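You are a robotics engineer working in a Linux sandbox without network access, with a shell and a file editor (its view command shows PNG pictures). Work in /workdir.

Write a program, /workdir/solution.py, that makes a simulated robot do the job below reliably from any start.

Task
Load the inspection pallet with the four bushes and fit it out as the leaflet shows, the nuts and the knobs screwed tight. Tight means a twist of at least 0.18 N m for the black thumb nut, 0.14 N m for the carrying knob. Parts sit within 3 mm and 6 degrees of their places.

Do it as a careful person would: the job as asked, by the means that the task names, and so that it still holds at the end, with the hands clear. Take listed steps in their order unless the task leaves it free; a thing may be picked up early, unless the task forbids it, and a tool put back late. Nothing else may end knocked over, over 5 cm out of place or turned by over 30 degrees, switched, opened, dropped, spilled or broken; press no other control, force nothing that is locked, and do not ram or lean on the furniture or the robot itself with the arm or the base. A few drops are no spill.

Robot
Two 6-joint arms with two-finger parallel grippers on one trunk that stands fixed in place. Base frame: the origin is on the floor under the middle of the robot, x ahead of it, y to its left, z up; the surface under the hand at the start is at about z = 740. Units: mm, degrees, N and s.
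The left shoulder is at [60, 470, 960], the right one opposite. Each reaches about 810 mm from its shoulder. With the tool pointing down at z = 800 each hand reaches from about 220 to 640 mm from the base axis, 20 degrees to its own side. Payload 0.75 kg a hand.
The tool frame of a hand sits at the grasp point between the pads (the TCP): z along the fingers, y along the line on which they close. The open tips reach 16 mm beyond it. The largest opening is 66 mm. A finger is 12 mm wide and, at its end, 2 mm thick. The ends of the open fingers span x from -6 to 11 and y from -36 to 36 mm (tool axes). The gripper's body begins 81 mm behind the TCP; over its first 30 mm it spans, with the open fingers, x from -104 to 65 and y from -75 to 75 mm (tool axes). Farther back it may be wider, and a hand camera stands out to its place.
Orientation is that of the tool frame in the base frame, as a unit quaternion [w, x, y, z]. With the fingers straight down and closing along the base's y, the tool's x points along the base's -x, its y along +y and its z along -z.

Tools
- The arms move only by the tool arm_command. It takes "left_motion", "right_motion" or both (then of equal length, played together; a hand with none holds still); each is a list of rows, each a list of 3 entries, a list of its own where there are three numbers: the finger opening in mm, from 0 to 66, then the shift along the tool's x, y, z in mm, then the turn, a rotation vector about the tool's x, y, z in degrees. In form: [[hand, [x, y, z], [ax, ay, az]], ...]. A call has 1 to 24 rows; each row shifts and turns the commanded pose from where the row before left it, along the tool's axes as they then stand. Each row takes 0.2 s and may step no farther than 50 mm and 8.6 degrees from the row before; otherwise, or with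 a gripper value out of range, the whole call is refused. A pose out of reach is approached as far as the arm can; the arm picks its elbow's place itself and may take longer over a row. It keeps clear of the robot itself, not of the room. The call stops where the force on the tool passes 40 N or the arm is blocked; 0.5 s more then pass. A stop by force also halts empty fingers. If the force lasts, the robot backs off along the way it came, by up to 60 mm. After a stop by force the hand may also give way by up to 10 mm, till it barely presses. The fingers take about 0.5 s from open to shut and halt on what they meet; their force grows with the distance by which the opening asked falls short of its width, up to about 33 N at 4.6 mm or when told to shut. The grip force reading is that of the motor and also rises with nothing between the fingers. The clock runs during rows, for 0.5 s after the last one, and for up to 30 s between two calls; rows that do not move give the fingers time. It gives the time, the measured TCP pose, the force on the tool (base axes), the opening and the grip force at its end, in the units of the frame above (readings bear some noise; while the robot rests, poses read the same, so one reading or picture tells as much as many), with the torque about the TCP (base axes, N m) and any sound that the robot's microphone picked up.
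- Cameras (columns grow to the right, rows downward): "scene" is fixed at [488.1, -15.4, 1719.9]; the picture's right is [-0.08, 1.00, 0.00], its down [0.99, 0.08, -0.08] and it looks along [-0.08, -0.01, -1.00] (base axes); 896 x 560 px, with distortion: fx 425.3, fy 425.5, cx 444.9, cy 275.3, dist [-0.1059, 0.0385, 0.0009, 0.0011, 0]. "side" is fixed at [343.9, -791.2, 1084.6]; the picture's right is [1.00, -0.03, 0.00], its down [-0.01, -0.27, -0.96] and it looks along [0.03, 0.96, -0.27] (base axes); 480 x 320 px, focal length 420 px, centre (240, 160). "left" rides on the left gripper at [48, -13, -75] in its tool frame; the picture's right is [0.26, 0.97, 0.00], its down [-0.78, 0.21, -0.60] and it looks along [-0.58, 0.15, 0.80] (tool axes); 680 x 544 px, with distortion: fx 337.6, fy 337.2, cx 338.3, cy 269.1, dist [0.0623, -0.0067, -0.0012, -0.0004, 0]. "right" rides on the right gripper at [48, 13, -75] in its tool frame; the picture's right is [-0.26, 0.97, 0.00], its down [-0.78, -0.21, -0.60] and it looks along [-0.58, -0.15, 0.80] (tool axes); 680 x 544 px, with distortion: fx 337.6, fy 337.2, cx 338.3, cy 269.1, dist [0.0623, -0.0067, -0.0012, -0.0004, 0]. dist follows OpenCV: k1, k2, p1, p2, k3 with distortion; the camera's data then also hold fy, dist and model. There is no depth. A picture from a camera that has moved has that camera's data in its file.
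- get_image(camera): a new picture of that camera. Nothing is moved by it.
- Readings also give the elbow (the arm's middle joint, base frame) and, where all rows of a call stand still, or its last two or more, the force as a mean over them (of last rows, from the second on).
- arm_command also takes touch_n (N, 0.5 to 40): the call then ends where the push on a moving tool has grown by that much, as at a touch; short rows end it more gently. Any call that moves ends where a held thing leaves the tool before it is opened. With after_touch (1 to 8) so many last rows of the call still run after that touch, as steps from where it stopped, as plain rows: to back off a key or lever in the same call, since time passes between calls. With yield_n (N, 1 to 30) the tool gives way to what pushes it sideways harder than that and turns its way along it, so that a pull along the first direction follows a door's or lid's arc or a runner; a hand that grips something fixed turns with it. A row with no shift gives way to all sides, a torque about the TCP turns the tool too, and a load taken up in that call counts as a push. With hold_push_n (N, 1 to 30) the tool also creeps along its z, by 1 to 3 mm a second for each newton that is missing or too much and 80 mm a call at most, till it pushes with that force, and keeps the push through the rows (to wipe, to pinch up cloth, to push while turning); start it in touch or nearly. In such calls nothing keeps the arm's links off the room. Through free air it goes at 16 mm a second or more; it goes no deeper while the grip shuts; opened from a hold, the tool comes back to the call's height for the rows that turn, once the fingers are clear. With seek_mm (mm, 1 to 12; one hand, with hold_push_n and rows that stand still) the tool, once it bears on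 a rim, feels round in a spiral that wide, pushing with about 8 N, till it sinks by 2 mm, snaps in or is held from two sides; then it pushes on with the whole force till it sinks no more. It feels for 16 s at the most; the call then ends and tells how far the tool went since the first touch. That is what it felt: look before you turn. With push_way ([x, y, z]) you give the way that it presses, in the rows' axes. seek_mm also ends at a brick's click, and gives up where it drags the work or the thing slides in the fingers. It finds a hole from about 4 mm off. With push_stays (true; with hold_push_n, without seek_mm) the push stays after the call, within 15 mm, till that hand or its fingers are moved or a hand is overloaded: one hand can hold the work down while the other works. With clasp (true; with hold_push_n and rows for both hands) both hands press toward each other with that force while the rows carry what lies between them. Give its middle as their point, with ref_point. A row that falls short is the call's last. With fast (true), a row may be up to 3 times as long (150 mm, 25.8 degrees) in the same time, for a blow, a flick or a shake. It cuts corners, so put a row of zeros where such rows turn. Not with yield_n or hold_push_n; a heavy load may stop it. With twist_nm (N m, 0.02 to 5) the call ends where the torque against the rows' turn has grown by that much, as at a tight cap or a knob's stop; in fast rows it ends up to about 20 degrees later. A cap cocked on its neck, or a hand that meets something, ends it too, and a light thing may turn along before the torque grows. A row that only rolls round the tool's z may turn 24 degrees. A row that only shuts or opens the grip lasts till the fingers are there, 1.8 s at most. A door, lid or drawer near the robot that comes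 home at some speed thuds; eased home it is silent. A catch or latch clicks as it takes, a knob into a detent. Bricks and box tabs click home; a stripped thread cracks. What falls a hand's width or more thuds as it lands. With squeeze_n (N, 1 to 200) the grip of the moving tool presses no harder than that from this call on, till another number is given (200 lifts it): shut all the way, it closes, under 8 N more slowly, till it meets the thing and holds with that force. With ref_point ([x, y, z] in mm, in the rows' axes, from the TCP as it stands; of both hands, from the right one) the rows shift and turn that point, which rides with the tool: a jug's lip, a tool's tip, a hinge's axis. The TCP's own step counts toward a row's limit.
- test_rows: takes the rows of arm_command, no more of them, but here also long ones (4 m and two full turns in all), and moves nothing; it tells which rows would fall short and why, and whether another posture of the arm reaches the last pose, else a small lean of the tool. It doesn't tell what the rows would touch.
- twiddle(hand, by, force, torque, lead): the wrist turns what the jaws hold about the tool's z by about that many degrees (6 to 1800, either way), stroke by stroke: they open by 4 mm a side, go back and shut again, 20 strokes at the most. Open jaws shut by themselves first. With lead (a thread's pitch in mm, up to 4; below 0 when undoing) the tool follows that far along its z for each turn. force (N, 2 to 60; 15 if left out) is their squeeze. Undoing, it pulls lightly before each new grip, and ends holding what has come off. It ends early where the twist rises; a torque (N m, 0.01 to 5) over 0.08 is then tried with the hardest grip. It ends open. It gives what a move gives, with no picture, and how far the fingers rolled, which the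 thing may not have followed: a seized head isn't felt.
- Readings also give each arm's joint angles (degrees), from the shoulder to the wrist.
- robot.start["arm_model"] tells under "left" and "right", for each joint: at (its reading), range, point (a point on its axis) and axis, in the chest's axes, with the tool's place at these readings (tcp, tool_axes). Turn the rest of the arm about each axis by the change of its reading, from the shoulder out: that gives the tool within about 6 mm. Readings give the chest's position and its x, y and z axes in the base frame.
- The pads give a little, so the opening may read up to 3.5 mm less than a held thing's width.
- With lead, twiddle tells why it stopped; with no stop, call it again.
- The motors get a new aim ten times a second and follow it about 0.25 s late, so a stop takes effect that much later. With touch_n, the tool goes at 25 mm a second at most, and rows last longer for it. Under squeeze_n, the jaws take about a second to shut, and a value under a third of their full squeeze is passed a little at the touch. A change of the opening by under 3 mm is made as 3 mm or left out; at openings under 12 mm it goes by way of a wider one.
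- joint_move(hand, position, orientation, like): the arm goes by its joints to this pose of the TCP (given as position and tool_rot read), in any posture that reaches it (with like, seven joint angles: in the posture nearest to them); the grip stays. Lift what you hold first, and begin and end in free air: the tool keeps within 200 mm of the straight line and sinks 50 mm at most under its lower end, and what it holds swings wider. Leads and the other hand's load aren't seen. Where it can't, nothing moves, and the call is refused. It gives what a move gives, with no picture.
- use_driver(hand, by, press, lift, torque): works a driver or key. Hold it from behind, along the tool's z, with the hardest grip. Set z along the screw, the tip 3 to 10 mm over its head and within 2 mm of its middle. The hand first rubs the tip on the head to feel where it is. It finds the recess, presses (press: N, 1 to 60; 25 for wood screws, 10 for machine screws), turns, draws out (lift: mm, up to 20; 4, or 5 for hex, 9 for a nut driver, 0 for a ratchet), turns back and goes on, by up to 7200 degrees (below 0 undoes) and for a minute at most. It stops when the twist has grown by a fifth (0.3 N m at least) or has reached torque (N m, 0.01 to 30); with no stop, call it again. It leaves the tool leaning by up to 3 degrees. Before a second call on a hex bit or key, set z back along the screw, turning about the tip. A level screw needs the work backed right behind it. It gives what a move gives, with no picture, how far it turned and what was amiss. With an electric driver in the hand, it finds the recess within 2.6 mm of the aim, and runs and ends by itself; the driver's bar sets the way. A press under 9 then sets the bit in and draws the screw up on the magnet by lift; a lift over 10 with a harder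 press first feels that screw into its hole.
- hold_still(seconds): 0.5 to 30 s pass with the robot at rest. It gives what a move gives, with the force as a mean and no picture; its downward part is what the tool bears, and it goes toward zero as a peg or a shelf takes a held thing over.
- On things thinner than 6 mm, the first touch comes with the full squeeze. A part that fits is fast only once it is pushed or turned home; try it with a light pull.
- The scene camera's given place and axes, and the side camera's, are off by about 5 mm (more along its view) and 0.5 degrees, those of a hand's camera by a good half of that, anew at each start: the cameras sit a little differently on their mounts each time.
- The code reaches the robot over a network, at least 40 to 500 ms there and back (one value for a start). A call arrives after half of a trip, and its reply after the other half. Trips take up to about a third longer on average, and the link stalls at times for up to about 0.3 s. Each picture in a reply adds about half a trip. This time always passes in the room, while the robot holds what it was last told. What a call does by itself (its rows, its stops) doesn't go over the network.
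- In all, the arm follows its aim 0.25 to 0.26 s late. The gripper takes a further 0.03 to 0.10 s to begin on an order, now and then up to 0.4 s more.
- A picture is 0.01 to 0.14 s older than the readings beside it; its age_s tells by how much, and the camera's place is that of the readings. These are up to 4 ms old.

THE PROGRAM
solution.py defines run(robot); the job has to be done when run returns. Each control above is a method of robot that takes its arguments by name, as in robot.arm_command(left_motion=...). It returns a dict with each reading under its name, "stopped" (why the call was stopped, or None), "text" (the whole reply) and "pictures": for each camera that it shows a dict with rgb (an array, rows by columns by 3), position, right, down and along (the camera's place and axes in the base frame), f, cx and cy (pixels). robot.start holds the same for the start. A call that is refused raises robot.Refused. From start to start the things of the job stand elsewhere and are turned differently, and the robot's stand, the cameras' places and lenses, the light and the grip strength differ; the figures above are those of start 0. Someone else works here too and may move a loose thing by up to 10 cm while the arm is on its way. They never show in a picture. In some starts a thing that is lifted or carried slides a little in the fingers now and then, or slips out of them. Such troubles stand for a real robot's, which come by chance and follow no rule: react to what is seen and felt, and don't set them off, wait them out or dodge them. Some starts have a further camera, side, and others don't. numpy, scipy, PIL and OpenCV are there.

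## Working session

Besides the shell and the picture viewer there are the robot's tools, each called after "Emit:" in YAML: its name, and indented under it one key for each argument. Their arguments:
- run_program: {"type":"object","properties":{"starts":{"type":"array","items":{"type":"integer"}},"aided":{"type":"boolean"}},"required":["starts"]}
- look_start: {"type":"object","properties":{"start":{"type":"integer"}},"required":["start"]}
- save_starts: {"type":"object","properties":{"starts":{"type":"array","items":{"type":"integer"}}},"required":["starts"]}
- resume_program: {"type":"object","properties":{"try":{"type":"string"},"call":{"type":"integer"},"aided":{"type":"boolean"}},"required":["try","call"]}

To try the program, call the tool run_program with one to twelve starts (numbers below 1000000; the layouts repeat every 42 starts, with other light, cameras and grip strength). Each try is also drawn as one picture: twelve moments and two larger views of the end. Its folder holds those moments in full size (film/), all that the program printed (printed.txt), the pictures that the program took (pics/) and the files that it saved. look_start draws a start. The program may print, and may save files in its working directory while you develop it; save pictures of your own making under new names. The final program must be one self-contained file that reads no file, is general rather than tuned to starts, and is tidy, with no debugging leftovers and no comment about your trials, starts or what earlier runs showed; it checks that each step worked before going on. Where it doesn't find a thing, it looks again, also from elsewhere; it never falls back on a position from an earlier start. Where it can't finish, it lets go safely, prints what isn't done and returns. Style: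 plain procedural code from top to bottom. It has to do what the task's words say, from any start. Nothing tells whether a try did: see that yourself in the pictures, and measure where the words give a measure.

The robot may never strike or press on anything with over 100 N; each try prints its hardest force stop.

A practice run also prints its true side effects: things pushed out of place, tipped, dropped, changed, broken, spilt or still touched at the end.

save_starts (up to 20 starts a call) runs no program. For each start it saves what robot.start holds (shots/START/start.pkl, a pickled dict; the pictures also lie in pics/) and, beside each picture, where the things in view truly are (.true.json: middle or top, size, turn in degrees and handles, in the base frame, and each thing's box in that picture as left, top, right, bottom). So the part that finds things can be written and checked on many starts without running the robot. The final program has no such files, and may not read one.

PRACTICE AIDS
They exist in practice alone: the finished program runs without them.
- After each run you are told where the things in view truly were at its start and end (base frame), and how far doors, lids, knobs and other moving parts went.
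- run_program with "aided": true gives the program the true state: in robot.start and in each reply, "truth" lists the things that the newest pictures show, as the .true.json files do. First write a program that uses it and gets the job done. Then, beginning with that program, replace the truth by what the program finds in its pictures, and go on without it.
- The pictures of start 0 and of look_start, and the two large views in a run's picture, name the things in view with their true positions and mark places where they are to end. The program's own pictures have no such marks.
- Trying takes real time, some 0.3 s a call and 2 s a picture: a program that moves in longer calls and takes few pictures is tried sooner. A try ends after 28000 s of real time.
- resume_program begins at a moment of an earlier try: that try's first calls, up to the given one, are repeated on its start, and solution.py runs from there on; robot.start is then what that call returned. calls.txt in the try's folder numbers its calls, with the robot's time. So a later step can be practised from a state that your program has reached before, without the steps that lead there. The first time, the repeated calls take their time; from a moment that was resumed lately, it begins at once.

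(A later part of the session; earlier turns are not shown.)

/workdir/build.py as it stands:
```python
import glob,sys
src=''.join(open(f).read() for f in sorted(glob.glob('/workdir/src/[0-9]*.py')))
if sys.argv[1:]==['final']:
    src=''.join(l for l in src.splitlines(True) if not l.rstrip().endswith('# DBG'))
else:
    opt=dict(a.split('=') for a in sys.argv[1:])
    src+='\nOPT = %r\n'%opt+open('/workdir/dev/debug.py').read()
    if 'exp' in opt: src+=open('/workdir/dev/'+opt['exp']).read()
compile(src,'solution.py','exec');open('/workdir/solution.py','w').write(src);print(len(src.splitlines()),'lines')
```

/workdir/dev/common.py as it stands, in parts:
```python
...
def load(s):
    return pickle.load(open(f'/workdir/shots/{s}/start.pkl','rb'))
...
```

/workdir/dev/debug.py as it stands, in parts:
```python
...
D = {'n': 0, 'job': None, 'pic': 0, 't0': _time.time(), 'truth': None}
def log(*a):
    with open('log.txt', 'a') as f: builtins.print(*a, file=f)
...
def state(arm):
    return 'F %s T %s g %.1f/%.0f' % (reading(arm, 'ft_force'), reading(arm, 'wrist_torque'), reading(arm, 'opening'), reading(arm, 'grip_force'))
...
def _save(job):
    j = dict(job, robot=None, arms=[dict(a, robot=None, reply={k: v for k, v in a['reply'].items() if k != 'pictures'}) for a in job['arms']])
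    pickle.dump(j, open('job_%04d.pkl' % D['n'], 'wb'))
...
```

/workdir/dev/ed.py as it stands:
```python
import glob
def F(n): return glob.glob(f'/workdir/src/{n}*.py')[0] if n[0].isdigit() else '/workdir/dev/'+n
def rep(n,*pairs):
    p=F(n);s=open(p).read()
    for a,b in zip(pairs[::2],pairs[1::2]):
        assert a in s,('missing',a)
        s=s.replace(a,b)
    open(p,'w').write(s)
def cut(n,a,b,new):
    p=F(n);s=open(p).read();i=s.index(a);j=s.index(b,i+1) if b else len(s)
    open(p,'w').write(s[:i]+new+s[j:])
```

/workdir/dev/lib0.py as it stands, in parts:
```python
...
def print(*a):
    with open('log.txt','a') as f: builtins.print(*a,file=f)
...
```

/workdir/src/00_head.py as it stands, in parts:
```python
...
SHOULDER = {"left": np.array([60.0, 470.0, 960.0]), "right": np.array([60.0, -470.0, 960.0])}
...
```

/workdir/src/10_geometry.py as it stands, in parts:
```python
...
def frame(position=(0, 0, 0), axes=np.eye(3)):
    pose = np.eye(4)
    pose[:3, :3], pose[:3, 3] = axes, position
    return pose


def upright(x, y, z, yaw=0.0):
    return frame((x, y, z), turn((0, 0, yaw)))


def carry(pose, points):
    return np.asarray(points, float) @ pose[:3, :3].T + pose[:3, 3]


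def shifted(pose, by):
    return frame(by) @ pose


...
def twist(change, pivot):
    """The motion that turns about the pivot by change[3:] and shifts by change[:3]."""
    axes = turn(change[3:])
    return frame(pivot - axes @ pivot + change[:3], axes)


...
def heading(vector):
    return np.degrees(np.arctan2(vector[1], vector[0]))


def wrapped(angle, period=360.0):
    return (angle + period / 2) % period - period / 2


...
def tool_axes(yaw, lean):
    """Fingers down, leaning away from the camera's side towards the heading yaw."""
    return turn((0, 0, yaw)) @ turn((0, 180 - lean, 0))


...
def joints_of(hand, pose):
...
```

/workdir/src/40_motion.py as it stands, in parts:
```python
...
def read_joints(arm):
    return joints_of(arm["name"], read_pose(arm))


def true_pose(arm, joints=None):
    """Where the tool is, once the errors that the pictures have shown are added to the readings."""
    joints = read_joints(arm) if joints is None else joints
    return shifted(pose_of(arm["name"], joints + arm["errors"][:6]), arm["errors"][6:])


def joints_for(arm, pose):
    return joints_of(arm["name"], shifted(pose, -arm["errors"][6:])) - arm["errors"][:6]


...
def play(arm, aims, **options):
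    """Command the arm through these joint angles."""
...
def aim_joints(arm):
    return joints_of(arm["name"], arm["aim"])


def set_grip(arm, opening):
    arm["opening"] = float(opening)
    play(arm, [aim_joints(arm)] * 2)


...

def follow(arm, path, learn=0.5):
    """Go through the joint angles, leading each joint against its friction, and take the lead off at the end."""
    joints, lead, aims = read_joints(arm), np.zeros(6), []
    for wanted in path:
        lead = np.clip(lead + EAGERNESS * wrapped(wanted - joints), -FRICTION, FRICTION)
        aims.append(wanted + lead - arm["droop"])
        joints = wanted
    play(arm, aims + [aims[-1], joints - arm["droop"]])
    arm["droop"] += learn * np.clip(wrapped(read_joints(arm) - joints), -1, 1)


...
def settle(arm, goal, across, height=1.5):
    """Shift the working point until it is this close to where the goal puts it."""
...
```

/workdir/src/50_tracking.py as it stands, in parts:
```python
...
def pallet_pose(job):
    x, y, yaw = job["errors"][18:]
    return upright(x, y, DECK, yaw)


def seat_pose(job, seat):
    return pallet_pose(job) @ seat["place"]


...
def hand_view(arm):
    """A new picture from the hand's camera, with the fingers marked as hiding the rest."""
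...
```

```bash
cd /workdir; grep -E "TW|!|truth|PLAN|down|held|part |Trace|Error" runs/011_start2/log.txt | sed 's/  */ /g' | cut -c1-420 | head -120
```

```text
PLAN nut right cost 12 lean 0 take 49 put 36 [419. -57. 740.] -> [-42. 0. 40.] 0.5s
 fit 349 track_part [ 1.55 -1.27 -0.94 -0.01 -0.14 -0. ] hits 97 share 1.00 sd [0.17 0.12 0.51 0.37 0.38 0.1 ]
 part nut True [420.86 -58.68 739.06] on pallet [-172.92 -28.56 -20.94]
 fit 351 track_part [-0.27 -0.26 -0.08 -0.04 0.02 -0. ] hits 90 share 0.92 sd [0.16 0.12 0.32 0.36 0.36 0.1 ]
 part nut True [420.59 -58.94 738.99] on pallet [-172.67 -28.84 -21.01]
 fit 360 track_held [-0.95 -0.07 1.24 0.13 0.26 0. ] hits 54 share 0.89 sd [0.19 0.11 0.3 0.71 0.67 1. ]
 held nut grip pt [ 2.58 -0.07 12.36] axis [-0.34 -0.11] on pallet [-43.01 0.34 87.91] tilt 0.0
 fit 362 track_held [-0.16 -0.11 0.34 0.54 0.25 0.01] hits 54 share 0.89 sd [0.17 0.1 0.29 0.73 0.68 1. ]
 held nut grip pt [ 2.42 -0.19 12.71] axis [-0.59 0.43] on pallet [-43.06 2.44 63.77] tilt 0.5
 down 3 [ 0.04 0.09 -2.6 ] F [-2.6 -1.7 0.9] T [-0.05 0.1 0. ] g 24.8/20
 down 6 [ 0.84 0.53 -5.1 ] F [-3.6 -1.5 0.7] T [-0.03 0.09 0.04] g 24.8/20
 down 9 [ 1.17 0.86 -5.4 ] F [-3.1 -1.9 4.2] T [-0.12 0.13 0. ] g 24.8/20
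 down 12 [ 2.1 1.45 -6.62] F [-1.7 -0.3 2.4] T [-0.08 0.08 0.03] g 24.8/20
 down 15 [ 1.52 1.05 -10.72] F [-2. -1.1 7.6] T [-0.16 0.12 0. ] g 24.8/20
 down 18 [ 1.62 1.15 -10.82] F [-2.7 -3.3 12. ] T [-0.14 0.15 0. ] g 25.0/19
 fit 373 track_held [ 0.67 -0.01 -0.15 0.36 0.45 -0. ] hits 48 share 0.77 sd [0.24 0.12 0.4 0.77 0.74 1. ]
 held nut grip pt [ 3.1 -0.21 12.57] axis [-1.04 0.79] on pallet [-42.5 0.96 43.88] tilt 0.4
 truth {'name': 'black thumb nut', 'centre': [451.0, -186.0, 814.0], 'size': [26.0, 26.0, 14.0], 'yaw': -34.0, 'tilt': 0, 'foot_top_z': [807.0, 821.0]}
 ! 375 twiddle None ['fingers rolled: 270.0', 'strokes: 6']
TW 375 660.7 {'stopped': None, 'time': 660.7, 'fingers rolled': 270.0, 'strokes': 6} F [-1.2 -1.4 -0.3] T [-0.04 0.12 -0.02] g 65.5/0 [-45.06 0.63 55.62] [ 34.77 36.11 83.74 3.97 60.23 135.06]
 truth {'name': 'black thumb nut', 'centre': [451.0, -186.0, 813.0], 'size': [26.0, 26.0, 14.0], 'yaw': 60.0, 'tilt': 0, 'foot_top_z': [806.0, 820.0]}
 truth {'name': 'inspection pallet', 'centre': [453.0, -228.0, 777.0], 'size': [236.0, 140.0, 73.0], 'yaw': -88.0, 'tilt': 0, 'foot_top_z': [740.0, 813.0]}
 ! 377 twiddle the arm has no room for the strokes ['fingers rolled: 42.0', 'strokes: 3', 'stopped: the arm has no room for the strokes']
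TW 377 687.4 {'stopped': 'the arm has no room for the strokes', 'time': 687.4, 'fingers rolled': 42.0, 'strokes': 3} F [-2.4 -1.4 -0.1] T [ 0.1 -0.15 0.05] g 24.8/13 [-44.45 1.2 55.39] [ 34.6 36.17 83.67 3.89 60.21 163.48]
 truth {'name': 'black thumb nut', 'centre': [451.0, -186.0, 813.0], 'size': [26.0, 26.0, 14.0], 'yaw': 18.0, 'tilt': 0, 'foot_top_z': [806.0, 820.0]}
 truth {'name': 'inspection pallet', 'centre': [453.0, -228.0, 777.0], 'size': [236.0, 140.0, 73.0], 'yaw': -88.0, 'tilt': 0, 'foot_top_z': [740.0, 813.0]}
 fit 381 track_part [-0.02 -0.24 4.36 -0.09 -0.02 0. ] hits 73 share 0.75 sd [0.2 0.16 0.43 0.38 0.37 0.1 ]
 part nut True [ 454.31 -188.65 804.36] on pallet [-41.77 -0.03 44.36]
 truth {'name': 'black thumb nut', 'centre': [451.0, -186.0, 813.0], 'size': [26.0, 26.0, 14.0], 'yaw': 18.0, 'tilt': 0, 'foot_top_z': [806.0, 820.0]}
PLAN nut right cost 22 lean 0 take 37 put 26 [ 309. -282. 740.] -> [42. 0. 40.] 0.1s
 fit 385 track_part [ 1.71 -1.5 -0.23 -0.03 -0.09 -0. ] hits 98 share 1.00 sd [0.17 0.1 0.49 0.36 0.38 0.1 ]
 part nut True [ 310.87 -283.99 739.77] on pallet [ 49.63 -146.01 -20.23]
 fit 387 track_part [-0.44 -0.07 -0.41 -0.03 -0.03 -0. ] hits 93 share 0.97 sd [0.15 0.1 0.31 0.36 0.37 0.1 ]
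 part nut True [ 310.43 -284.05 739.36] on pallet [ 49.69 -146.45 -20.64]
 fit 396 track_held [-1.22 -0.14 1.15 -0. 0.01 0. ] hits 56 share 0.89 sd [0.18 0.1 0.28 0.69 0.68 1. ]
 held nut grip pt [ 2.67 -0.14 12.2 ] axis [ 0.6 -0. ] on pallet [40.91 3.1 82.45] tilt 0.1
 fit 398 track_held [ 0.14 0. -0.18 0.18 0.2 0. ] hits 50 share 0.79 sd [0.3 0.13 0.46 0.72 0.76 1. ]
 held nut grip pt [ 2.81 -0.13 12.02] axis [0.41 0.18] on pallet [43.34 -1.04 62.22] tilt 0.4
 down 3 [ 0.96 0.33 -3.31] F [-1.5 -1.7 0.8] T [-0.14 0.11 0.05] g 25.0/20
 down 6 [ 2.02 0.49 -4.81] F [-0.3 -1.2 4.8] T [-0.13 0.16 0.03] g 25.0/20
 down 9 [ 2.65 1.18 -5.83] F [-1.9 -1.5 6.9] T [-0.17 0.13 0.06] g 25.1/20
 down 12 [ 2.69 1.38 -10.01] F [-1.5 -0.8 2.6] T [-0.04 0.03 0.02] g 25.1/20
 down 15 [ 2.48 1.49 -11.21] F [-2.4 -1.2 8.7] T [-0.12 0.16 0.01] g 25.0/20
 fit 411 track_held [-0.06 -0.09 -1.1 0.1 0.3 0.01] hits 25 share 0.41 sd [0.25 0.16 0.44 0.9 1.18 1. ]
 fit 411 track_held [ 0.15 -0.21 -0.13 0.34 14.23 -0.06] hits 50 share 0.81 sd [0.28 0.14 0.49 1.07 0.76 1.95]
 held nut grip pt [ 3. -0.34 12.19] axis [-13.83 0.52] on pallet [42.11 0.95 44.13] tilt 14.3
 truth {'name': 'black thumb nut', 'centre': [451.0, -186.0, 813.0], 'size': [26.0, 26.0, 14.0], 'yaw': 18.0, 'tilt': 0, 'foot_top_z': [806.0, 820.0]}
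 ! 413 twiddle None ['fingers rolled: 331.0', 'strokes: 4']
TW 413 802.6 {'stopped': None, 'time': 802.6, 'fingers rolled': 331.0, 'strokes': 4} F [-0.8 -0.3 0.7] T [-0.07 0.04 0.02] g 65.8/0 [40.83 -0.12 43.85] [ 25.46 31.4 95.23 4.26 54.99 169.83]
 truth {'name': 'black thumb nut', 'centre': [451.0, -186.0, 813.0], 'size': [26.0, 26.0, 14.0], 'yaw': 18.0, 'tilt': 0, 'foot_top_z': [806.0, 820.0]}
 truth {'name': 'inspection pallet', 'centre': [453.0, -228.0, 777.0], 'size': [236.0, 140.0, 73.0], 'yaw': -88.0, 'tilt': 0, 'foot_top_z': [740.0, 813.0]}
 ! 415 twiddle None ['fingers rolled: 162.0', 'strokes: 4']
TW 415 875.5 {'stopped': None, 'time': 875.5, 'fingers rolled': 162.0, 'strokes': 4} F [-2.1 3. 6.2] T [-0.21 -0.07 -0.01] g 64.7/0 [31.43 -3.99 26.16] [ 25.92 34.08 94.43 6.35 54.15 175.68]
 truth {'name': 'black thumb nut', 'centre': [451.0, -186.0, 813.0], 'size': [26.0, 26.0, 14.0], 'yaw': 18.0, 'tilt': 0, 'foot_top_z': [806.0, 820.0]}
 truth {'name': 'inspection pallet', 'centre': [453.0, -228.0, 777.0], 'size': [236.0, 140.0, 73.0], 'yaw': -88.0, 'tilt': 0, 'foot_top_z': [740.0, 813.0]}
 ! 417 twiddle the force on the tool changed by as much as was asked; the commanded pose is now the measured one ['stopped: the force on the tool changed by as much as was asked; the commanded pose is now the measured one', 'fingers rolled: 0.0', 'strokes: 0']
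TW 417 913.0 {'stopped': 'the force on the tool changed by as much as was asked; the commanded pose is now the measured one', 'time': 913.0, 'fingers rolled': 0.0, 'strokes': 0} F [0.3 0. 1.2] T [-0.05 -0.08 0.06] g 66.0/0 [44.3 3.85 40.41] [24.32 33.02 93.01 5.37 57.23 58.88]
 truth {'name': 'black thumb nut', 'centre': [451.0, -186.0, 813.0], 'size': [26.0, 26.0, 14.0], 'yaw': 18.0, 'tilt': 0, 'foot_top_z': [806.0, 820.0]}
 truth {'name': 'inspection pallet', 'centre': [453.0, -228.0, 777.0], 'size': [236.0, 140.0, 73.0], 'yaw': -88.0, 'tilt': 0, 'foot_top_z': [740.0, 813.0]}
 fit 421 track_part [ 0.45 -0.17 3.85 -0.03 -0.08 0. ] hits 79 share 0.82 sd [0.12 0.13 0.32 0.37 0.38 0.1 ]
 part nut True [ 456.98 -272.45 803.85] on pallet [42.18 0.44 43.85]
 truth {'name': 'black thumb nut', 'centre': [451.0, -186.0, 813.0], 'size': [26.0, 26.0, 14.0], 'yaw': 18.0, 'tilt': 0, 'foot_top_z': [806.0, 820.0]}
PLAN knob right cost 5 lean 0 take -12 put 41 [ 370. -536. 740.] -> [-100. 0. 0.] 0.2s
 fit 424 track_part [ 2.75 -3.24 -1.1 0.01 0.16 0. ] hits 150 share 0.97 sd [0.21 0.21 0.32 0.32 0.31 0.1 ]
 part knob True [ 372.75 -538.81 738.9 ] on pallet [306.19 -90.87 -21.1 ]
 fit 426 track_part [-0.03 -0.14 -0.31 -0.03 0.12 0. ] hits 136 share 0.87 sd [0.15 0.16 0.21 0.25 0.22 0.1 ]
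 part knob True [ 372.78 -538.93 738.59] on pallet [306.32 -90.84 -21.41]
 fit 435 track_held [-0.07 -0.03 0.17 0.09 0.2 0. ] hits 93 share 0.85 sd [0.09 0.05 0.17 0.22 0.18 1. ]
 held knob grip pt [ 3.59 -0.03 11.74] axis [-0.24 -0.05] on pallet [-99.23 0.39 36.94] tilt 0.7
 fit 437 track_held [-0.01 0. -0. 0.02 -0.05 -0. ] hits 92 share 0.84 sd [0.09 0.05 0.17 0.23 0.18 1. ]
 held knob grip pt [ 3.58 -0.02 11.73] axis [-0.19 -0.02] on pallet [-99.35 0.74 18.69] tilt 0.2
 down 3 [ 0.69 0.68 -0.9 ] F [0.7 0.4 1.6] T [-0.05 0.1 0. ] g 26.6/20
 down 6 [ 0.67 0.69 -2.7 ] F [-2.8 -2.8 4.9] T [-0.05 0.11 -0.03] g 26.6/20
 down 9 [ 0.87 0.89 -2.7 ] F [-2.9 -3.5 8.1] T [-0.16 0.26 0.01] g 26.6/20
 fit 450 track_held [-0.12 -0. 0.44 0.08 -0.24 0. ] hits 93 share 0.86 sd [0.09 0.05 0.17 0.23 0.18 1. ]
 held knob grip pt [ 3.46 -0.02 12.17] axis [0.05 0.06] on pallet [-100.92 2.45 9.46] tilt 0.3
 truth {'name': 'carrying knob', 'centre': [452.0, -127.0, 791.0], 'size': [28.0, 28.0, 40.0], 'yaw': -73.0, 'tilt': 0, 'foot_top_z': [771.0, 811.0]}
 ! 452 twiddle the grip shut on nothing ['fingers rolled: 330.0', 'strokes: 3', 'stopped: the grip shut on nothing']
TW 452 996.5 {'stopped': 'the grip shut on nothing', 'time': 996.5, 'fingers rolled': 330.0, 'strokes': 3} F [ 1.6 1.5 -0.9] T [0. 0.09 0. ] g 0.0/0 [-102.53 5.81 48.59] [ 40.23 43.42 71.43 2.22 64.51 115.96]
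 truth {'name': 'carrying knob', 'centre': [452.0, -144.0, 781.0], 'size': [28.0, 28.0, 40.0], 'yaw': 21.0, 'tilt': 0, 'foot_top_z': [761.0, 801.0]}
 truth {'name': 'inspection pallet', 'centre': [452.0, -228.0, 777.0], 'size': [236.0, 140.0, 73.0], 'yaw': -88.0, 'tilt': 0, 'foot_top_z': [740.0, 813.0]}
 fit 456 track_part [-0.56 1.29 -0.43 -0.01 -0.03 -0. ] hits 16 share 0.10 sd [0.3 0.49 0.84 0.39 0.39 0.1 ]
 part knob False [ 452.59 -130.44 760. ] on pallet [-100. -0. 0.]
 truth {'name': 'carrying knob', 'centre': [452.0, -144.0, 781.0], 'size': [28.0, 28.0, 40.0], 'yaw': 21.0, 'tilt': 0, 'foot_top_z': [761.0, 801.0]}
PLAN knob right cost 14 lean 0 take 12 put 19 [ 274. -425. 740.] -> [100. 0. 0.] 0.1s
 fit 460 track_part [ 3.46 -2.69 -0. 0.06 0.03 -0. ] hits 151 share 0.96 sd [0.18 0.2 0.32 0.32 0.24 0.1 ]
 part knob True [ 277.76 -427.61 740. ] on pallet [ 191.87 -183.55 -20. ]
 fit 462 track_part [-0.03 0.06 -0.29 0.05 -0.16 -0. ] hits 145 share 0.92 sd [0.13 0.16 0.19 0.27 0.19 0.1 ]
 part knob True [ 277.65 -427.58 739.71] on pallet [ 191.83 -183.66 -20.29]
 fit 472 track_held [ 0.71 -0. 0.01 -0.1 0.06 0. ] hits 101 share 0.92 sd [0.08 0.05 0.15 0.21 0.16 1. ]
 held knob grip pt [ 3.78 -0. 11.63] axis [-0.57 0.14] on pallet [100.07 -3.04 36.18] tilt 0.8
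 fit 474 track_held [ 0.01 -0. -0.01 -0.03 -0.02 0. ] hits 102 share 0.93 sd [0.08 0.04 0.15 0.21 0.17 1. ]
 held knob grip pt [ 3.79 -0.01 11.62] axis [-0.55 0.11] on pallet [100.57 -0.14 16.9 ] tilt 0.4
 down 3 [-0.21 -0.7 -2.1 ] F [-1.5 -1.2 2.7] T [0. 0.01 0.02] g 26.5/20
 down 6 [-0.11 -0.79 -2.3 ] F [-4.7 -2.2 9.1] T [-0.11 0.26 0.05] g 26.5/20
 fit 480 track_held [-0.01 -0. 0.23 0.15 -0.61 -0. ] hits 98 share 0.89 sd [0.08 0.04 0.15 0.23 0.17 1. ]
 held knob grip pt [ 3.78 -0.01 11.84] axis [0.06 0.26] on pallet [100.72 0.02 7.16] tilt 0.2
 truth {'name': 'carrying knob', 'centre': [452.0, -144.0, 781.0], 'size': [28.0, 28.0, 40.0], 'yaw': 21.0, 'tilt': 0, 'foot_top_z': [761.0, 801.0]}
 ! 482 twiddle None ['fingers rolled: 530.0', 'strokes: 5']
TW 482 1104.1 {'stopped': None, 'time': 1104.1, 'fingers rolled': 530.0, 'strokes': 5} F [ 2.4 0.2 -2. ] T [0.03 0.04 0.01] g 65.9/0 [104.47 -3.71 49.07] [ 18.34 26.79 102.53 2.4 52.04 106.52]
 truth {'name': 'carrying knob', 'centre': [452.0, -145.0, 781.0], 'size': [28.0, 28.0, 40.0], 'yaw': 21.0, 'tilt': 0, 'foot_top_z': [761.0, 801.0]}
 truth {'name': 'inspection pallet', 'centre': [450.0, -228.0, 777.0], 'size': [236.0, 140.0, 73.0], 'yaw': -89.0, 'tilt': 0, 'foot_top_z': [740.0, 813.0]}
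 ! 484 twiddle None ['fingers rolled: 550.0', 'strokes: 4']
TW 484 1176.5 {'stopped': None, 'time': 1176.5, 'fingers rolled': 550.0, 'strokes': 4} F [ 3. 1. -1.8] T [-0.04 -0.02 0.06] g 65.8/0 [100.61 -9.18 25.37] [ 18.72 27.79 106.8 3.38 44.63 148.89]
 truth {'name': 'carrying knob', 'centre': [452.0, -145.0, 781.0], 'size': [28.0, 28.0, 40.0], 'yaw': 20.0, 'tilt': 0, 'foot_top_z': [761.0, 801.0]}
 truth {'name': 'inspection pallet', 'centre': [449.0, -229.0, 777.0], 'size': [236.0, 140.0, 73.0], 'yaw': -90.0, 'tilt': 0, 'foot_top_z': [740.0, 813.0]}
 ! 486 twiddle None ['fingers rolled: 313.0', 'strokes: 4']
TW 486 1248.6 {'stopped': None, 'time': 1248.6, 'fingers rolled': 313.0, 'strokes': 4} F [-0.4 -1.1 0.3] T [ 0.01 0.12 -0.01] g 66.0/0 [99.13 -0.42 18.46] [ 18.18 29.63 104.83 4.41 45.39 146.42]
 truth {'name': 'carrying knob', 'centre': [452.0, -145.0, 781.0], 'size': [28.0, 28.0, 40.0], 'yaw': 19.0, 'tilt': 0, 'foot_top_z': [761.0, 801.0]}
 truth {'name': 'inspection pallet', 'centre': [449.0, -229.0, 777.0], 'size': [236.0, 140.0, 73.0], 'yaw': -90.0, 'tilt': 0, 'foot_top_z': [740.0, 813.0]}
 ! 488 twiddle the twist at the wrist rose to the torque asked for ['fingers rolled: 45.0', 'strokes: 2', 'stopped: the twist at the wrist rose to the torque asked for']
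TW 488 1310.7 {'stopped': 'the twist at the wrist rose to the torque asked for', 'time': 1310.7, 'fingers rolled': 45.0, 'strokes': 2} F [0.8 0. 0.8] T [-0.03 0.13 0. ] g 66.0/0 [96.85 -1.21 14.9 ] [ 18.33 30.35 104.45 5.04 45.46 120. ]
 truth {'name': 'carrying knob', 'centre': [452.0, -145.0, 781.0], 'size': [28.0, 28.0, 40.0], 'yaw': 20.0, 'tilt': 0, 'foot_top_z': [761.0, 801.0]}
 truth {'name': 'inspection pallet', 'centre': [449.0, -229.0, 777.0], 'size': [236.0, 140.0, 73.0], 'yaw': -90.0, 'tilt': 0, 'foot_top_z': [740.0, 813.0]}
 fit 492 track_part [-0.34 -0.94 2.63 -0.06 -0.24 -0. ] hits 141 share 0.89 sd [0.12 0.12 0.14 0.18 0.2 0.1 ]
 part knob True [ 455.61 -331.75 762.63] on pallet [100.91 -0.47 2.63]
 truth {'name': 'carrying knob', 'centre': [452.0, -145.0, 781.0], 'size': [28.0, 28.0, 40.0], 'yaw': 20.0, 'tilt': 0, 'foot_top_z': [761.0, 801.0]}
```

View /workdir/runs/011_start2/film.png

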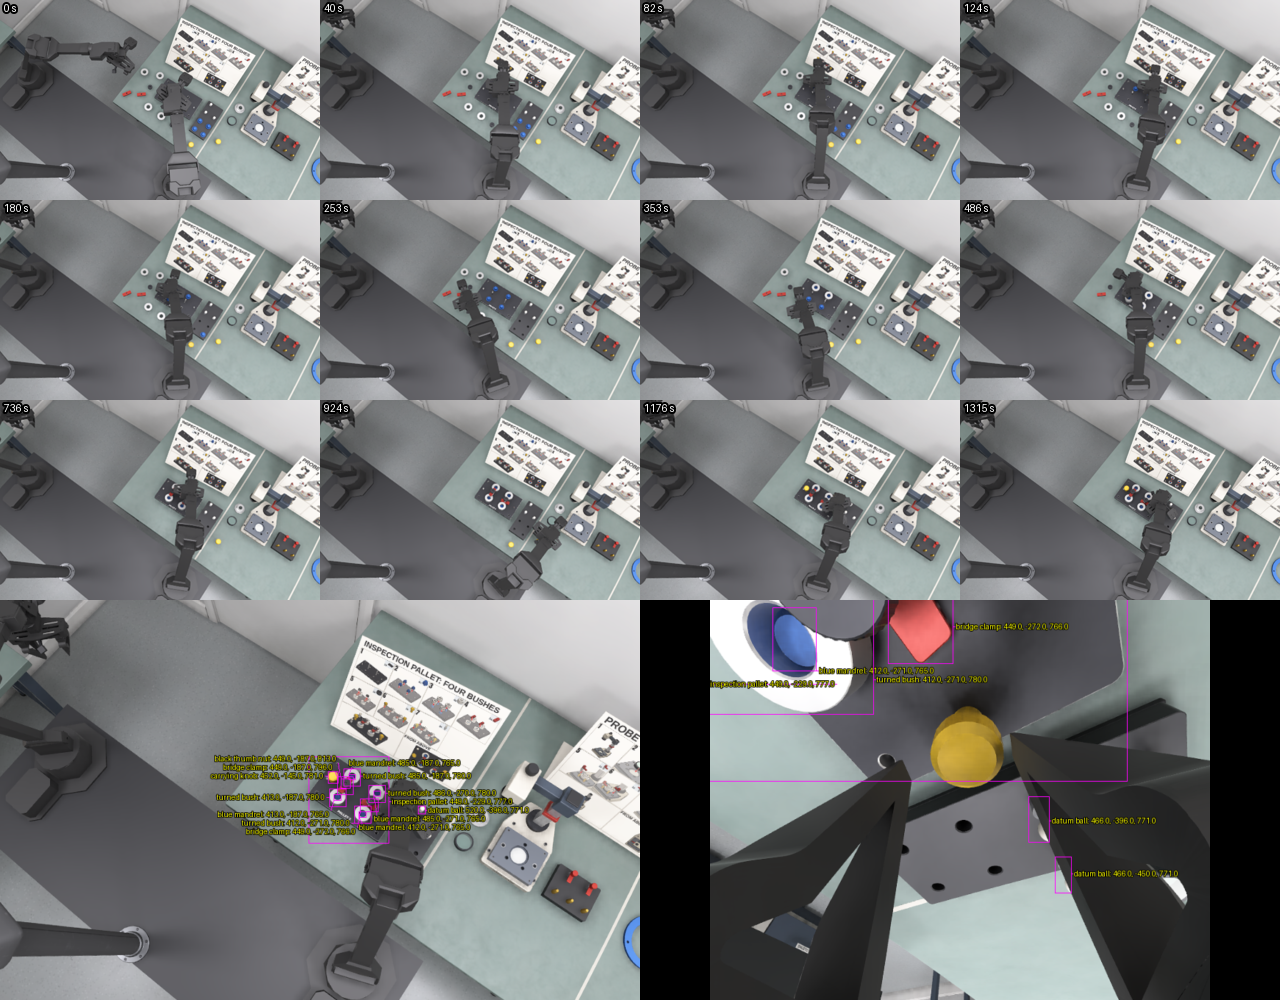

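```bash
cd /workdir; nproc; cat dev/common.py | head -30; cat dev/S.py; python3 - <<'EOF'
import json,glob,numpy as np
seen={}
rows=[]
for s in range(40):
    f=glob.glob(f'shots/{s}/pics/*scene*.true.json')[0]
    T=json.load(open(f)); T=T if isinstance(T,list) else T.get('things',T)
    for t in T:
        seen.setdefault(t['name'],(t['size'],t.get('foot_top_z')))
    p=[t for t in T if 'pallet' in t['name']][0]; c=np.array(p['centre'][:2]); a=np.radians(p['yaw']); R=np.array([[np.cos(a),-np.sin(a)],[np.sin(a),np.cos(a)]])
    def d(pts):
        o=[]
        for q in pts:
            w=c+R@q; l,r=np.linalg.norm(w-(60,470)),np.linalg.norm(w-(60,-470)); o.append((min(l,r),'%d%s'%(min(l,r),'L' if l<r else 'R')))
        return ' '.join(x[1] for x in sorted(o))
    print(s,c.round().astype(int),int(p['yaw']),'| M',d([(-42,36),(42,36),(-42,-36),(42,-36)]),'| N',d([(-42,0),(42,0)]),'| K',d([(-100,0),(100,0)]),'| B',d([(-100,52),(-100,-52),(100,-52)]))
for k,v in seen.items(): print(k,v)
EOF
```

```text
2
import pickle, json, numpy as np, cv2
def load(s):
    return pickle.load(open(f'/workdir/shots/{s}/start.pkl','rb'))
def truth(s,cam='scene'):
    return json.load(open(f'/workdir/shots/{s}/pics/000_{cam}.true.json'))['things']
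def proj(p,P):
    P=np.asarray(P,float)
    R=np.array([p['right'],p['down'],p['along']])
    q=(P-np.array(p['position']))@R.T
    x=q[...,0]/q[...,2];y=q[...,1]/q[...,2]
    if 'dist' in p:
        k1,k2,p1,p2,k3=p['dist']
        r=x*x+y*y
        g=1+k1*r+k2*r*r+k3*r**3
        x,y=x*g+2*p1*x*y+p2*(r+2*x*x),y*g+p1*(r+2*y*y)+2*p2*x*y
    return np.stack([p['f']*x+p['cx'],p.get('fy',p['f'])*y+p['cy']],-1)
def ortho(p,x0,x1,y0,y1,z,s=1.0):
    xs=np.arange(x1,x0,-1/s);ys=np.arange(y1,y0,-1/s)
    X,Y=np.meshgrid(xs,ys,indexing='ij')
    uv=proj(p,np.stack([X,Y,np.full_like(X,z)],-1)).astype(np.float32)
    return cv2.remap(p['rgb'],uv[...,0],uv[...,1],cv2.INTER_CUBIC)
def save(n,im): cv2.imwrite('/workdir/v/'+n,np.ascontiguousarray(im[...,::-1]) if im.ndim==3 else im)
def tile(ims,n):
    while len(ims)%n: ims=ims+[np.zeros_like(ims[0])]
    return np.vstack([np.hstack(ims[i:i+n]) for i in range(0,len(ims),n)])
def plot(series,title='',w=560,h=260):
    im=np.full((h,w,3),255,np.uint8);a=np.concatenate(series);lo,hi=a.min()-.02,a.max()+.02
    st=10**np.floor(np.log10((hi-lo)/1.5));st*=(hi-lo)/st>9 and 5 or 1
    Y=lambda v:(h-8-(np.asarray(v)-lo)/(hi-lo)*(h-28))
    for g in np.arange(np.ceil(lo/st)*st,hi,st):cv2.line(im,(35,int(Y(g))),(w,int(Y(g))),(220,220,220));cv2.putText(im,'%.2g'%round(g,6),(0,int(Y(g))+4),0,.38,(0,0,0))
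import glob
for _f in sorted(glob.glob('/workdir/src/[0-9]*.py')): exec(compile(open(_f).read(),_f,'exec'))
0 [487 -18] 98 | M 567R 593L 626R 635L | N 596R 613L | K 564R 567L | B 520R 601L 610R
1 [480  -9] -84 | M 568R 582L 625R 625L | N 596R 603L | K 558L 562R | B 519R 525L 593L
2 [ 452 -228] -88 | M 409R 453R 474R 513R | N 441R 482R | K 420R 517R | B 371R 478R 558R
3 [ 509 -165] -90 | M 489R 539R 551R 596R | N 520R 567R | K 493R 604R | B 446R 567R 644R
4 [ 578 -122] -99 | M 569R 624R 628R 679R | N 596R 653R | K 560R 695R | B 519R 662R 731R
5 [452 -86] -88 | M 493R 549R 553R 603R | N 521R 577R | K 486R 599L | B 444R 568L 632L
6 [538 -84] -92 | M 559R 616R 617R 669R | N 587R 642R | K 554R 661L | B 511R 623L 701L
7 [ 506 -127] -91 | M 508R 563R 567R 617R | N 537R 589R | K 506R 629R | B 461R 594R 667R
8 [ 551 -184] -95 | M 514R 565R 576R 622R | N 545R 593R | K 517R 631R | B 470R 594R 670R
9 [501  27] -88 | M 569L 609R 621L 661R | N 594L 634R | K 555L 596R | B 517L 557R 596L
10 [522 -62] -94 | M 561R 614R 623R 671R | N 587R 646R | K 549R 637L | B 509R 598L 679L
11 [ 453 -113] -89 | M 476R 533R 534R 585R | N 504R 559R | K 471R 601R | B 427R 568R 637R
12 [469 -27] -84 | M 548R 588L 604R 630L | N 576R 609L | K 542R 562L | B 499R 531L 597L
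13 [496 -84] -86 | M 528R 581R 587R 636R | N 557R 608R | K 527R 624L | B 482R 593L 659L
14 [462  78] -84 | M 506L 554L 573L 616L | N 529L 594L | K 488L 609R | B 451L 528L 571R
15 [ 505 -129] -88 | M 507R 558R 568R 614R | N 537R 585R | K 509R 623R | B 463R 587R 662R
16 [ 539 -117] -81 | M 544R 584R 610R 646R | N 576R 615R | K 556R 647R | B 507R 605R 690R
17 [468 -31] -86 | M 544R 591L 599R 634L | N 571R 612L | K 535R 567L | B 494R 534L 602L
18 [ 480 -126] -93 | M 488R 544R 547R 597R | N 515R 572R | K 481R 614R | B 438R 582R 649R
19 [509  35] -90 | M 570L 620R 624L 670R | N 596L 644R | K 560L 604R | B 519L 567R 602L
20 [517 -63] -86 | M 557R 611R 617R 666R | N 587R 638R | K 556R 624L | B 511R 591L 660L
21 [459 -65] -90 | M 513R 566R 575R 623R | N 539R 599R | K 502R 590L | B 461R 556L 626L
22 [519 -64] -95 | M 557R 609R 620R 668R | N 583R 643R | K 544R 638L | B 505R 598L 680L
23 [ 474 -130] -88 | M 481R 535R 541R 589R | N 511R 562R | K 481R 601R | B 436R 566R 639R
24 [477 -51] -91 | M 535R 588R 599R 646R | N 561R 622R | K 523R 593L | B 484R 557L 632L
25 [459 -15] -90 | M 549R 572L 599R 620L | N 574R 596L | K 534R 554L | B 496R 518L 592L
26 [459 -65] -90 | M 513R 566R 575R 623R | N 539R 599R | K 502R 590L | B 461R 556L 626L
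27 [534  32] -85 | M 590L 635R 640L 691R | N 614L 663R | K 575L 628R | B 537L 586R 615L
28 [ 501 -178] -84 | M 478R 519R 544R 580R | N 510R 549R | K 490R 581R | B 441R 540R 624R
29 [ 484 -183] -87 | M 459R 505R 523R 564R | N 491R 534R | K 468R 570R | B 419R 531R 611R
30 [ 505 -118] -89 | M 513R 566R 573R 621R | N 542R 593R | K 512R 633R | B 467R 597R 671R
31 [496 -60] -82 | M 545R 595R 606R 652R | N 575R 623R | K 546R 603L | B 500R 573L 635L
32 [473 -63] -83 | M 525R 579R 585R 634R | N 555R 606R | K 524R 590L | B 480R 561L 622L
33 [472 -72] -84 | M 518R 573R 577R 627R | N 547R 599R | K 517R 597L | B 472R 568L 629L
34 [459 -15] -90 | M 549R 572L 599R 620L | N 574R 596L | K 534R 554L | B 496R 518L 592L
35 [ 459 -215] -90 | M 420R 469R 484R 526R | N 452R 497R | K 428R 534R | B 380R 496R 573R
36 [ 478 -182] -88 | M 454R 502R 518R 560R | N 486R 531R | K 461R 567R | B 413R 529R 607R
37 [ 594 -117] -97 | M 585R 642R 642R 694R | N 613R 668R | K 580R 709R | B 537R 674R 745R
38 [453 -65] -93 | M 509R 559R 574R 619R | N 533R 596R | K 493R 589L | B 455R 553L 627L
39 [526  11] -77 | M 599L 616R 640L 679R | N 619L 647R | K 572L 621R | B 541L 574R 605L
inspection pallet ([236.0, 140.0, 73.0], [740.0, 813.0])
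blue mandrel ([28.0, 28.0, 33.0], [748.0, 781.0])
turned bush ([44.0, 44.0, 22.0], [740.0, 762.0])
datum ball ([14.0, 14.0, 46.0], [748.0, 794.0])
bridge clamp ([18.0, 50.0, 10.0], [740.0, 750.0])
black thumb nut ([26.0, 26.0, 14.0], [740.0, 754.0])
carrying knob ([28.0, 28.0, 40.0], [740.0, 780.0])
```

```bash
cd /workdir; ls runs/011_start2 | grep job; python3 - <<'EOF'
import sys; sys.path.insert(0,'dev')
from ed import *
rep('40','def follow(arm, path, learn=0.5):','def follow(arm, path, learn=0.5, **options):','play(arm, aims + [aims[-1], joints - arm["droop"]])','play(arm, aims + [aims[-1], joints - arm["droop"]], **options)')
EOF
cat > dev/e_nut.py <<'EOF'

def tr(*words):
    return [(t['name'][-6:], t['centre'], t['yaw'], t.get('tilt')) for t in D['truth'] or [] if any(w in t['name'] for w in words)]
def swing(arm, centre, angle, drop=0, begin=None, **o):
    begin = true_pose(arm) if begin is None else begin; n = int(abs(angle) / 8) + 1
    try:
        follow(arm, [joints_for(arm, twist(np.array([0, 0, -drop, 0, 0, angle]) * k / n, centre) @ begin) for k in range(1, n + 1)], learn=0, **o)
    except Trouble as e:
        return False
    return True
def experiment(robot):
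    job = begin(robot); arm = job['arms'][1]; seat = job['open'][0]
    def show(tag): log(tag, D['n'], D['time'], (inv(pallet_pose(job)) @ true_pose(arm))[:3, 3], state(arm), 'lead', aim_joints(arm) - read_joints(arm), 'J6 %.1f' % read_joints(arm)[5], tr('nut', 'pallet'))
    hand_view(arm); show('S')
    follow(arm, [read_joints(arm)], learn=0); show('S relax')
    centre = carry(true_pose(arm), arm['point'])
    swing(arm, centre, -120, 1, twist_nm=0.25); show('S first')
    a0 = arm['aim']; rad = (centre - SHOULDER['right']) * (1, 1, 0); rad /= norm(rad)
    for way in (rad, np.cross((0, 0, 1), rad), np.array([0, 0, 1.])):
        for d in (1, 2, 3, 4, 6, 3, 0, -2, -4, -6, -3, 0):
            play(arm, [joints_of('right', shifted(a0, way * d))] * 3); show('S lat %s %d' % (way.round(1), d))
    for k in range(12):
        set_grip(arm, 38)
        c = seat_pose(job, seat)[:3, 3]
        z = [t for t in D['truth'] if 'nut' in t['name']][0]['centre'][2] - 1 - 7
        h = heading(c - SHOULDER['right'])
        def at(yaw): return frame((c[0], c[1], z + 4 + 15.5), tool_axes(yaw, 0))
        now = heading(-true_pose(arm)[:, 0]); now = h + wrapped(now - h)
        arm['point'] = np.array([0, 0, 12.])
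        follow(arm, [joints_for(arm, at(y)) for y in np.linspace(now, h + 150, int(abs(h + 150 - now) / 8) + 2)])
        settle(arm, at(h + 150), 0.6); show('S back')
        set_grip(arm, 0); show('S shut')
        ok = swing(arm, true_pose(arm)[:3, 3], -300, 1, twist_nm=0.25); show('S stroke %s' % ok)
        hand_view(arm); show('S pic')
        if not ok: break
    _save(job)
    for k in range(24):
        arm['reply'] = robot.arm_command(right_motion=[[0, [0, 0, 0], [0, 0, 3]]] + [[0, [0, 0, 0], [0, 0, 0]]] * 2); arm['aim'] = arm['aim'] @ upright(0, 0, 0, 3); show('S more')
    hand_view(arm); show('S pic')
EOF
python3 build.py exp=e_nut.py resume=/workdir/runs/011_start2/job_0373.pkl
```

```text
job_0373.pkl
job_0381.pkl
job_0411.pkl
job_0421.pkl
job_0450.pkl
job_0456.pkl
job_0480.pkl
job_0492.pkl
1163 lines
```

Emit:
resume_program:
  try: "011_start2"
  call: 373
  aided: true

```text
start 2: the program ran to its end; ended at 884 s after 144 calls; force stops 0; side effects: ip nut0 is still touched; picture: runs/012_start2/film.png
truly, at the start (base frame, mm): inspection pallet middle [452.0, -228.0, 777.0], turned -88.0 degrees; blue mandrel middle [358.0, -396.0, 764.0], turned 90.0 degrees; turned bush middle [313.0, -208.0, 751.0], turned -64.0 degrees; blue mandrel middle [358.0, -450.0, 764.0], turned 90.0 degrees; turned bush middle [314.0, -119.0, 751.0], turned -17.0 degrees; blue mandrel middle [412.0, -396.0, 764.0], turned 90.0 degrees; turned bush middle [503.0, -64.0, 751.0], turned 93.0 degrees; blue mandrel middle [412.0, -450.0, 764.0], turned 90.0 degrees; turned bush middle [470.0, 22.0, 751.0], turned -118.0 degrees; datum ball middle [466.0, -396.0, 771.0], turned 90.0 degrees; datum ball middle [466.0, -450.0, 771.0], turned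 90.0 degrees; datum ball middle [520.0, -396.0, 771.0], turned 90.0 degrees; bridge clamp middle [309.0, 30.0, 745.0], turned 60.0 degrees; bridge clamp middle [353.0, -41.0, 745.0], turned -139.0 degrees; black thumb nut middle [417.0, -56.0, 747.0], turned -21.0 degrees; carrying knob middle [372.0, -536.0, 760.0], turned -126.0 degrees
truly, at the end (base frame, mm): inspection pallet middle [455.0, -225.0, 777.0], turned -89.0 degrees; blue mandrel middle [419.0, -184.0, 765.0], turned 96.0 degrees; turned bush middle [419.0, -184.0, 780.0], turned -73.0 degrees; blue mandrel middle [420.0, -267.0, 765.0], turned 103.0 degrees; turned bush middle [491.0, -182.0, 780.0], turned -39.0 degrees; turned bush middle [491.0, -266.0, 780.0], turned 73.0 degrees; blue mandrel middle [492.0, -267.0, 765.0], turned 110.0 degrees; turned bush middle [421.0, -267.0, 780.0], turned 149.0 degrees; datum ball middle [466.0, -396.0, 771.0], turned 90.0 degrees; datum ball middle [466.0, -450.0, 771.0], turned 89.0 degrees; datum ball middle [520.0, -396.0, 771.0], turned 90.0 degrees; bridge clamp middle [455.0, -183.0, 796.0], turned 91.0 degrees; bridge clamp middle [456.0, -267.0, 796.0], turned -89.0 degrees; black thumb nut middle [455.0, -183.0, 808.0], turned -91.0 degrees; carrying knob middle [372.0, -536.0, 760.0], turned -126.0 degrees; black thumb nut middle [309.0, -283.0, 747.0], turned 179.0 degrees
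```

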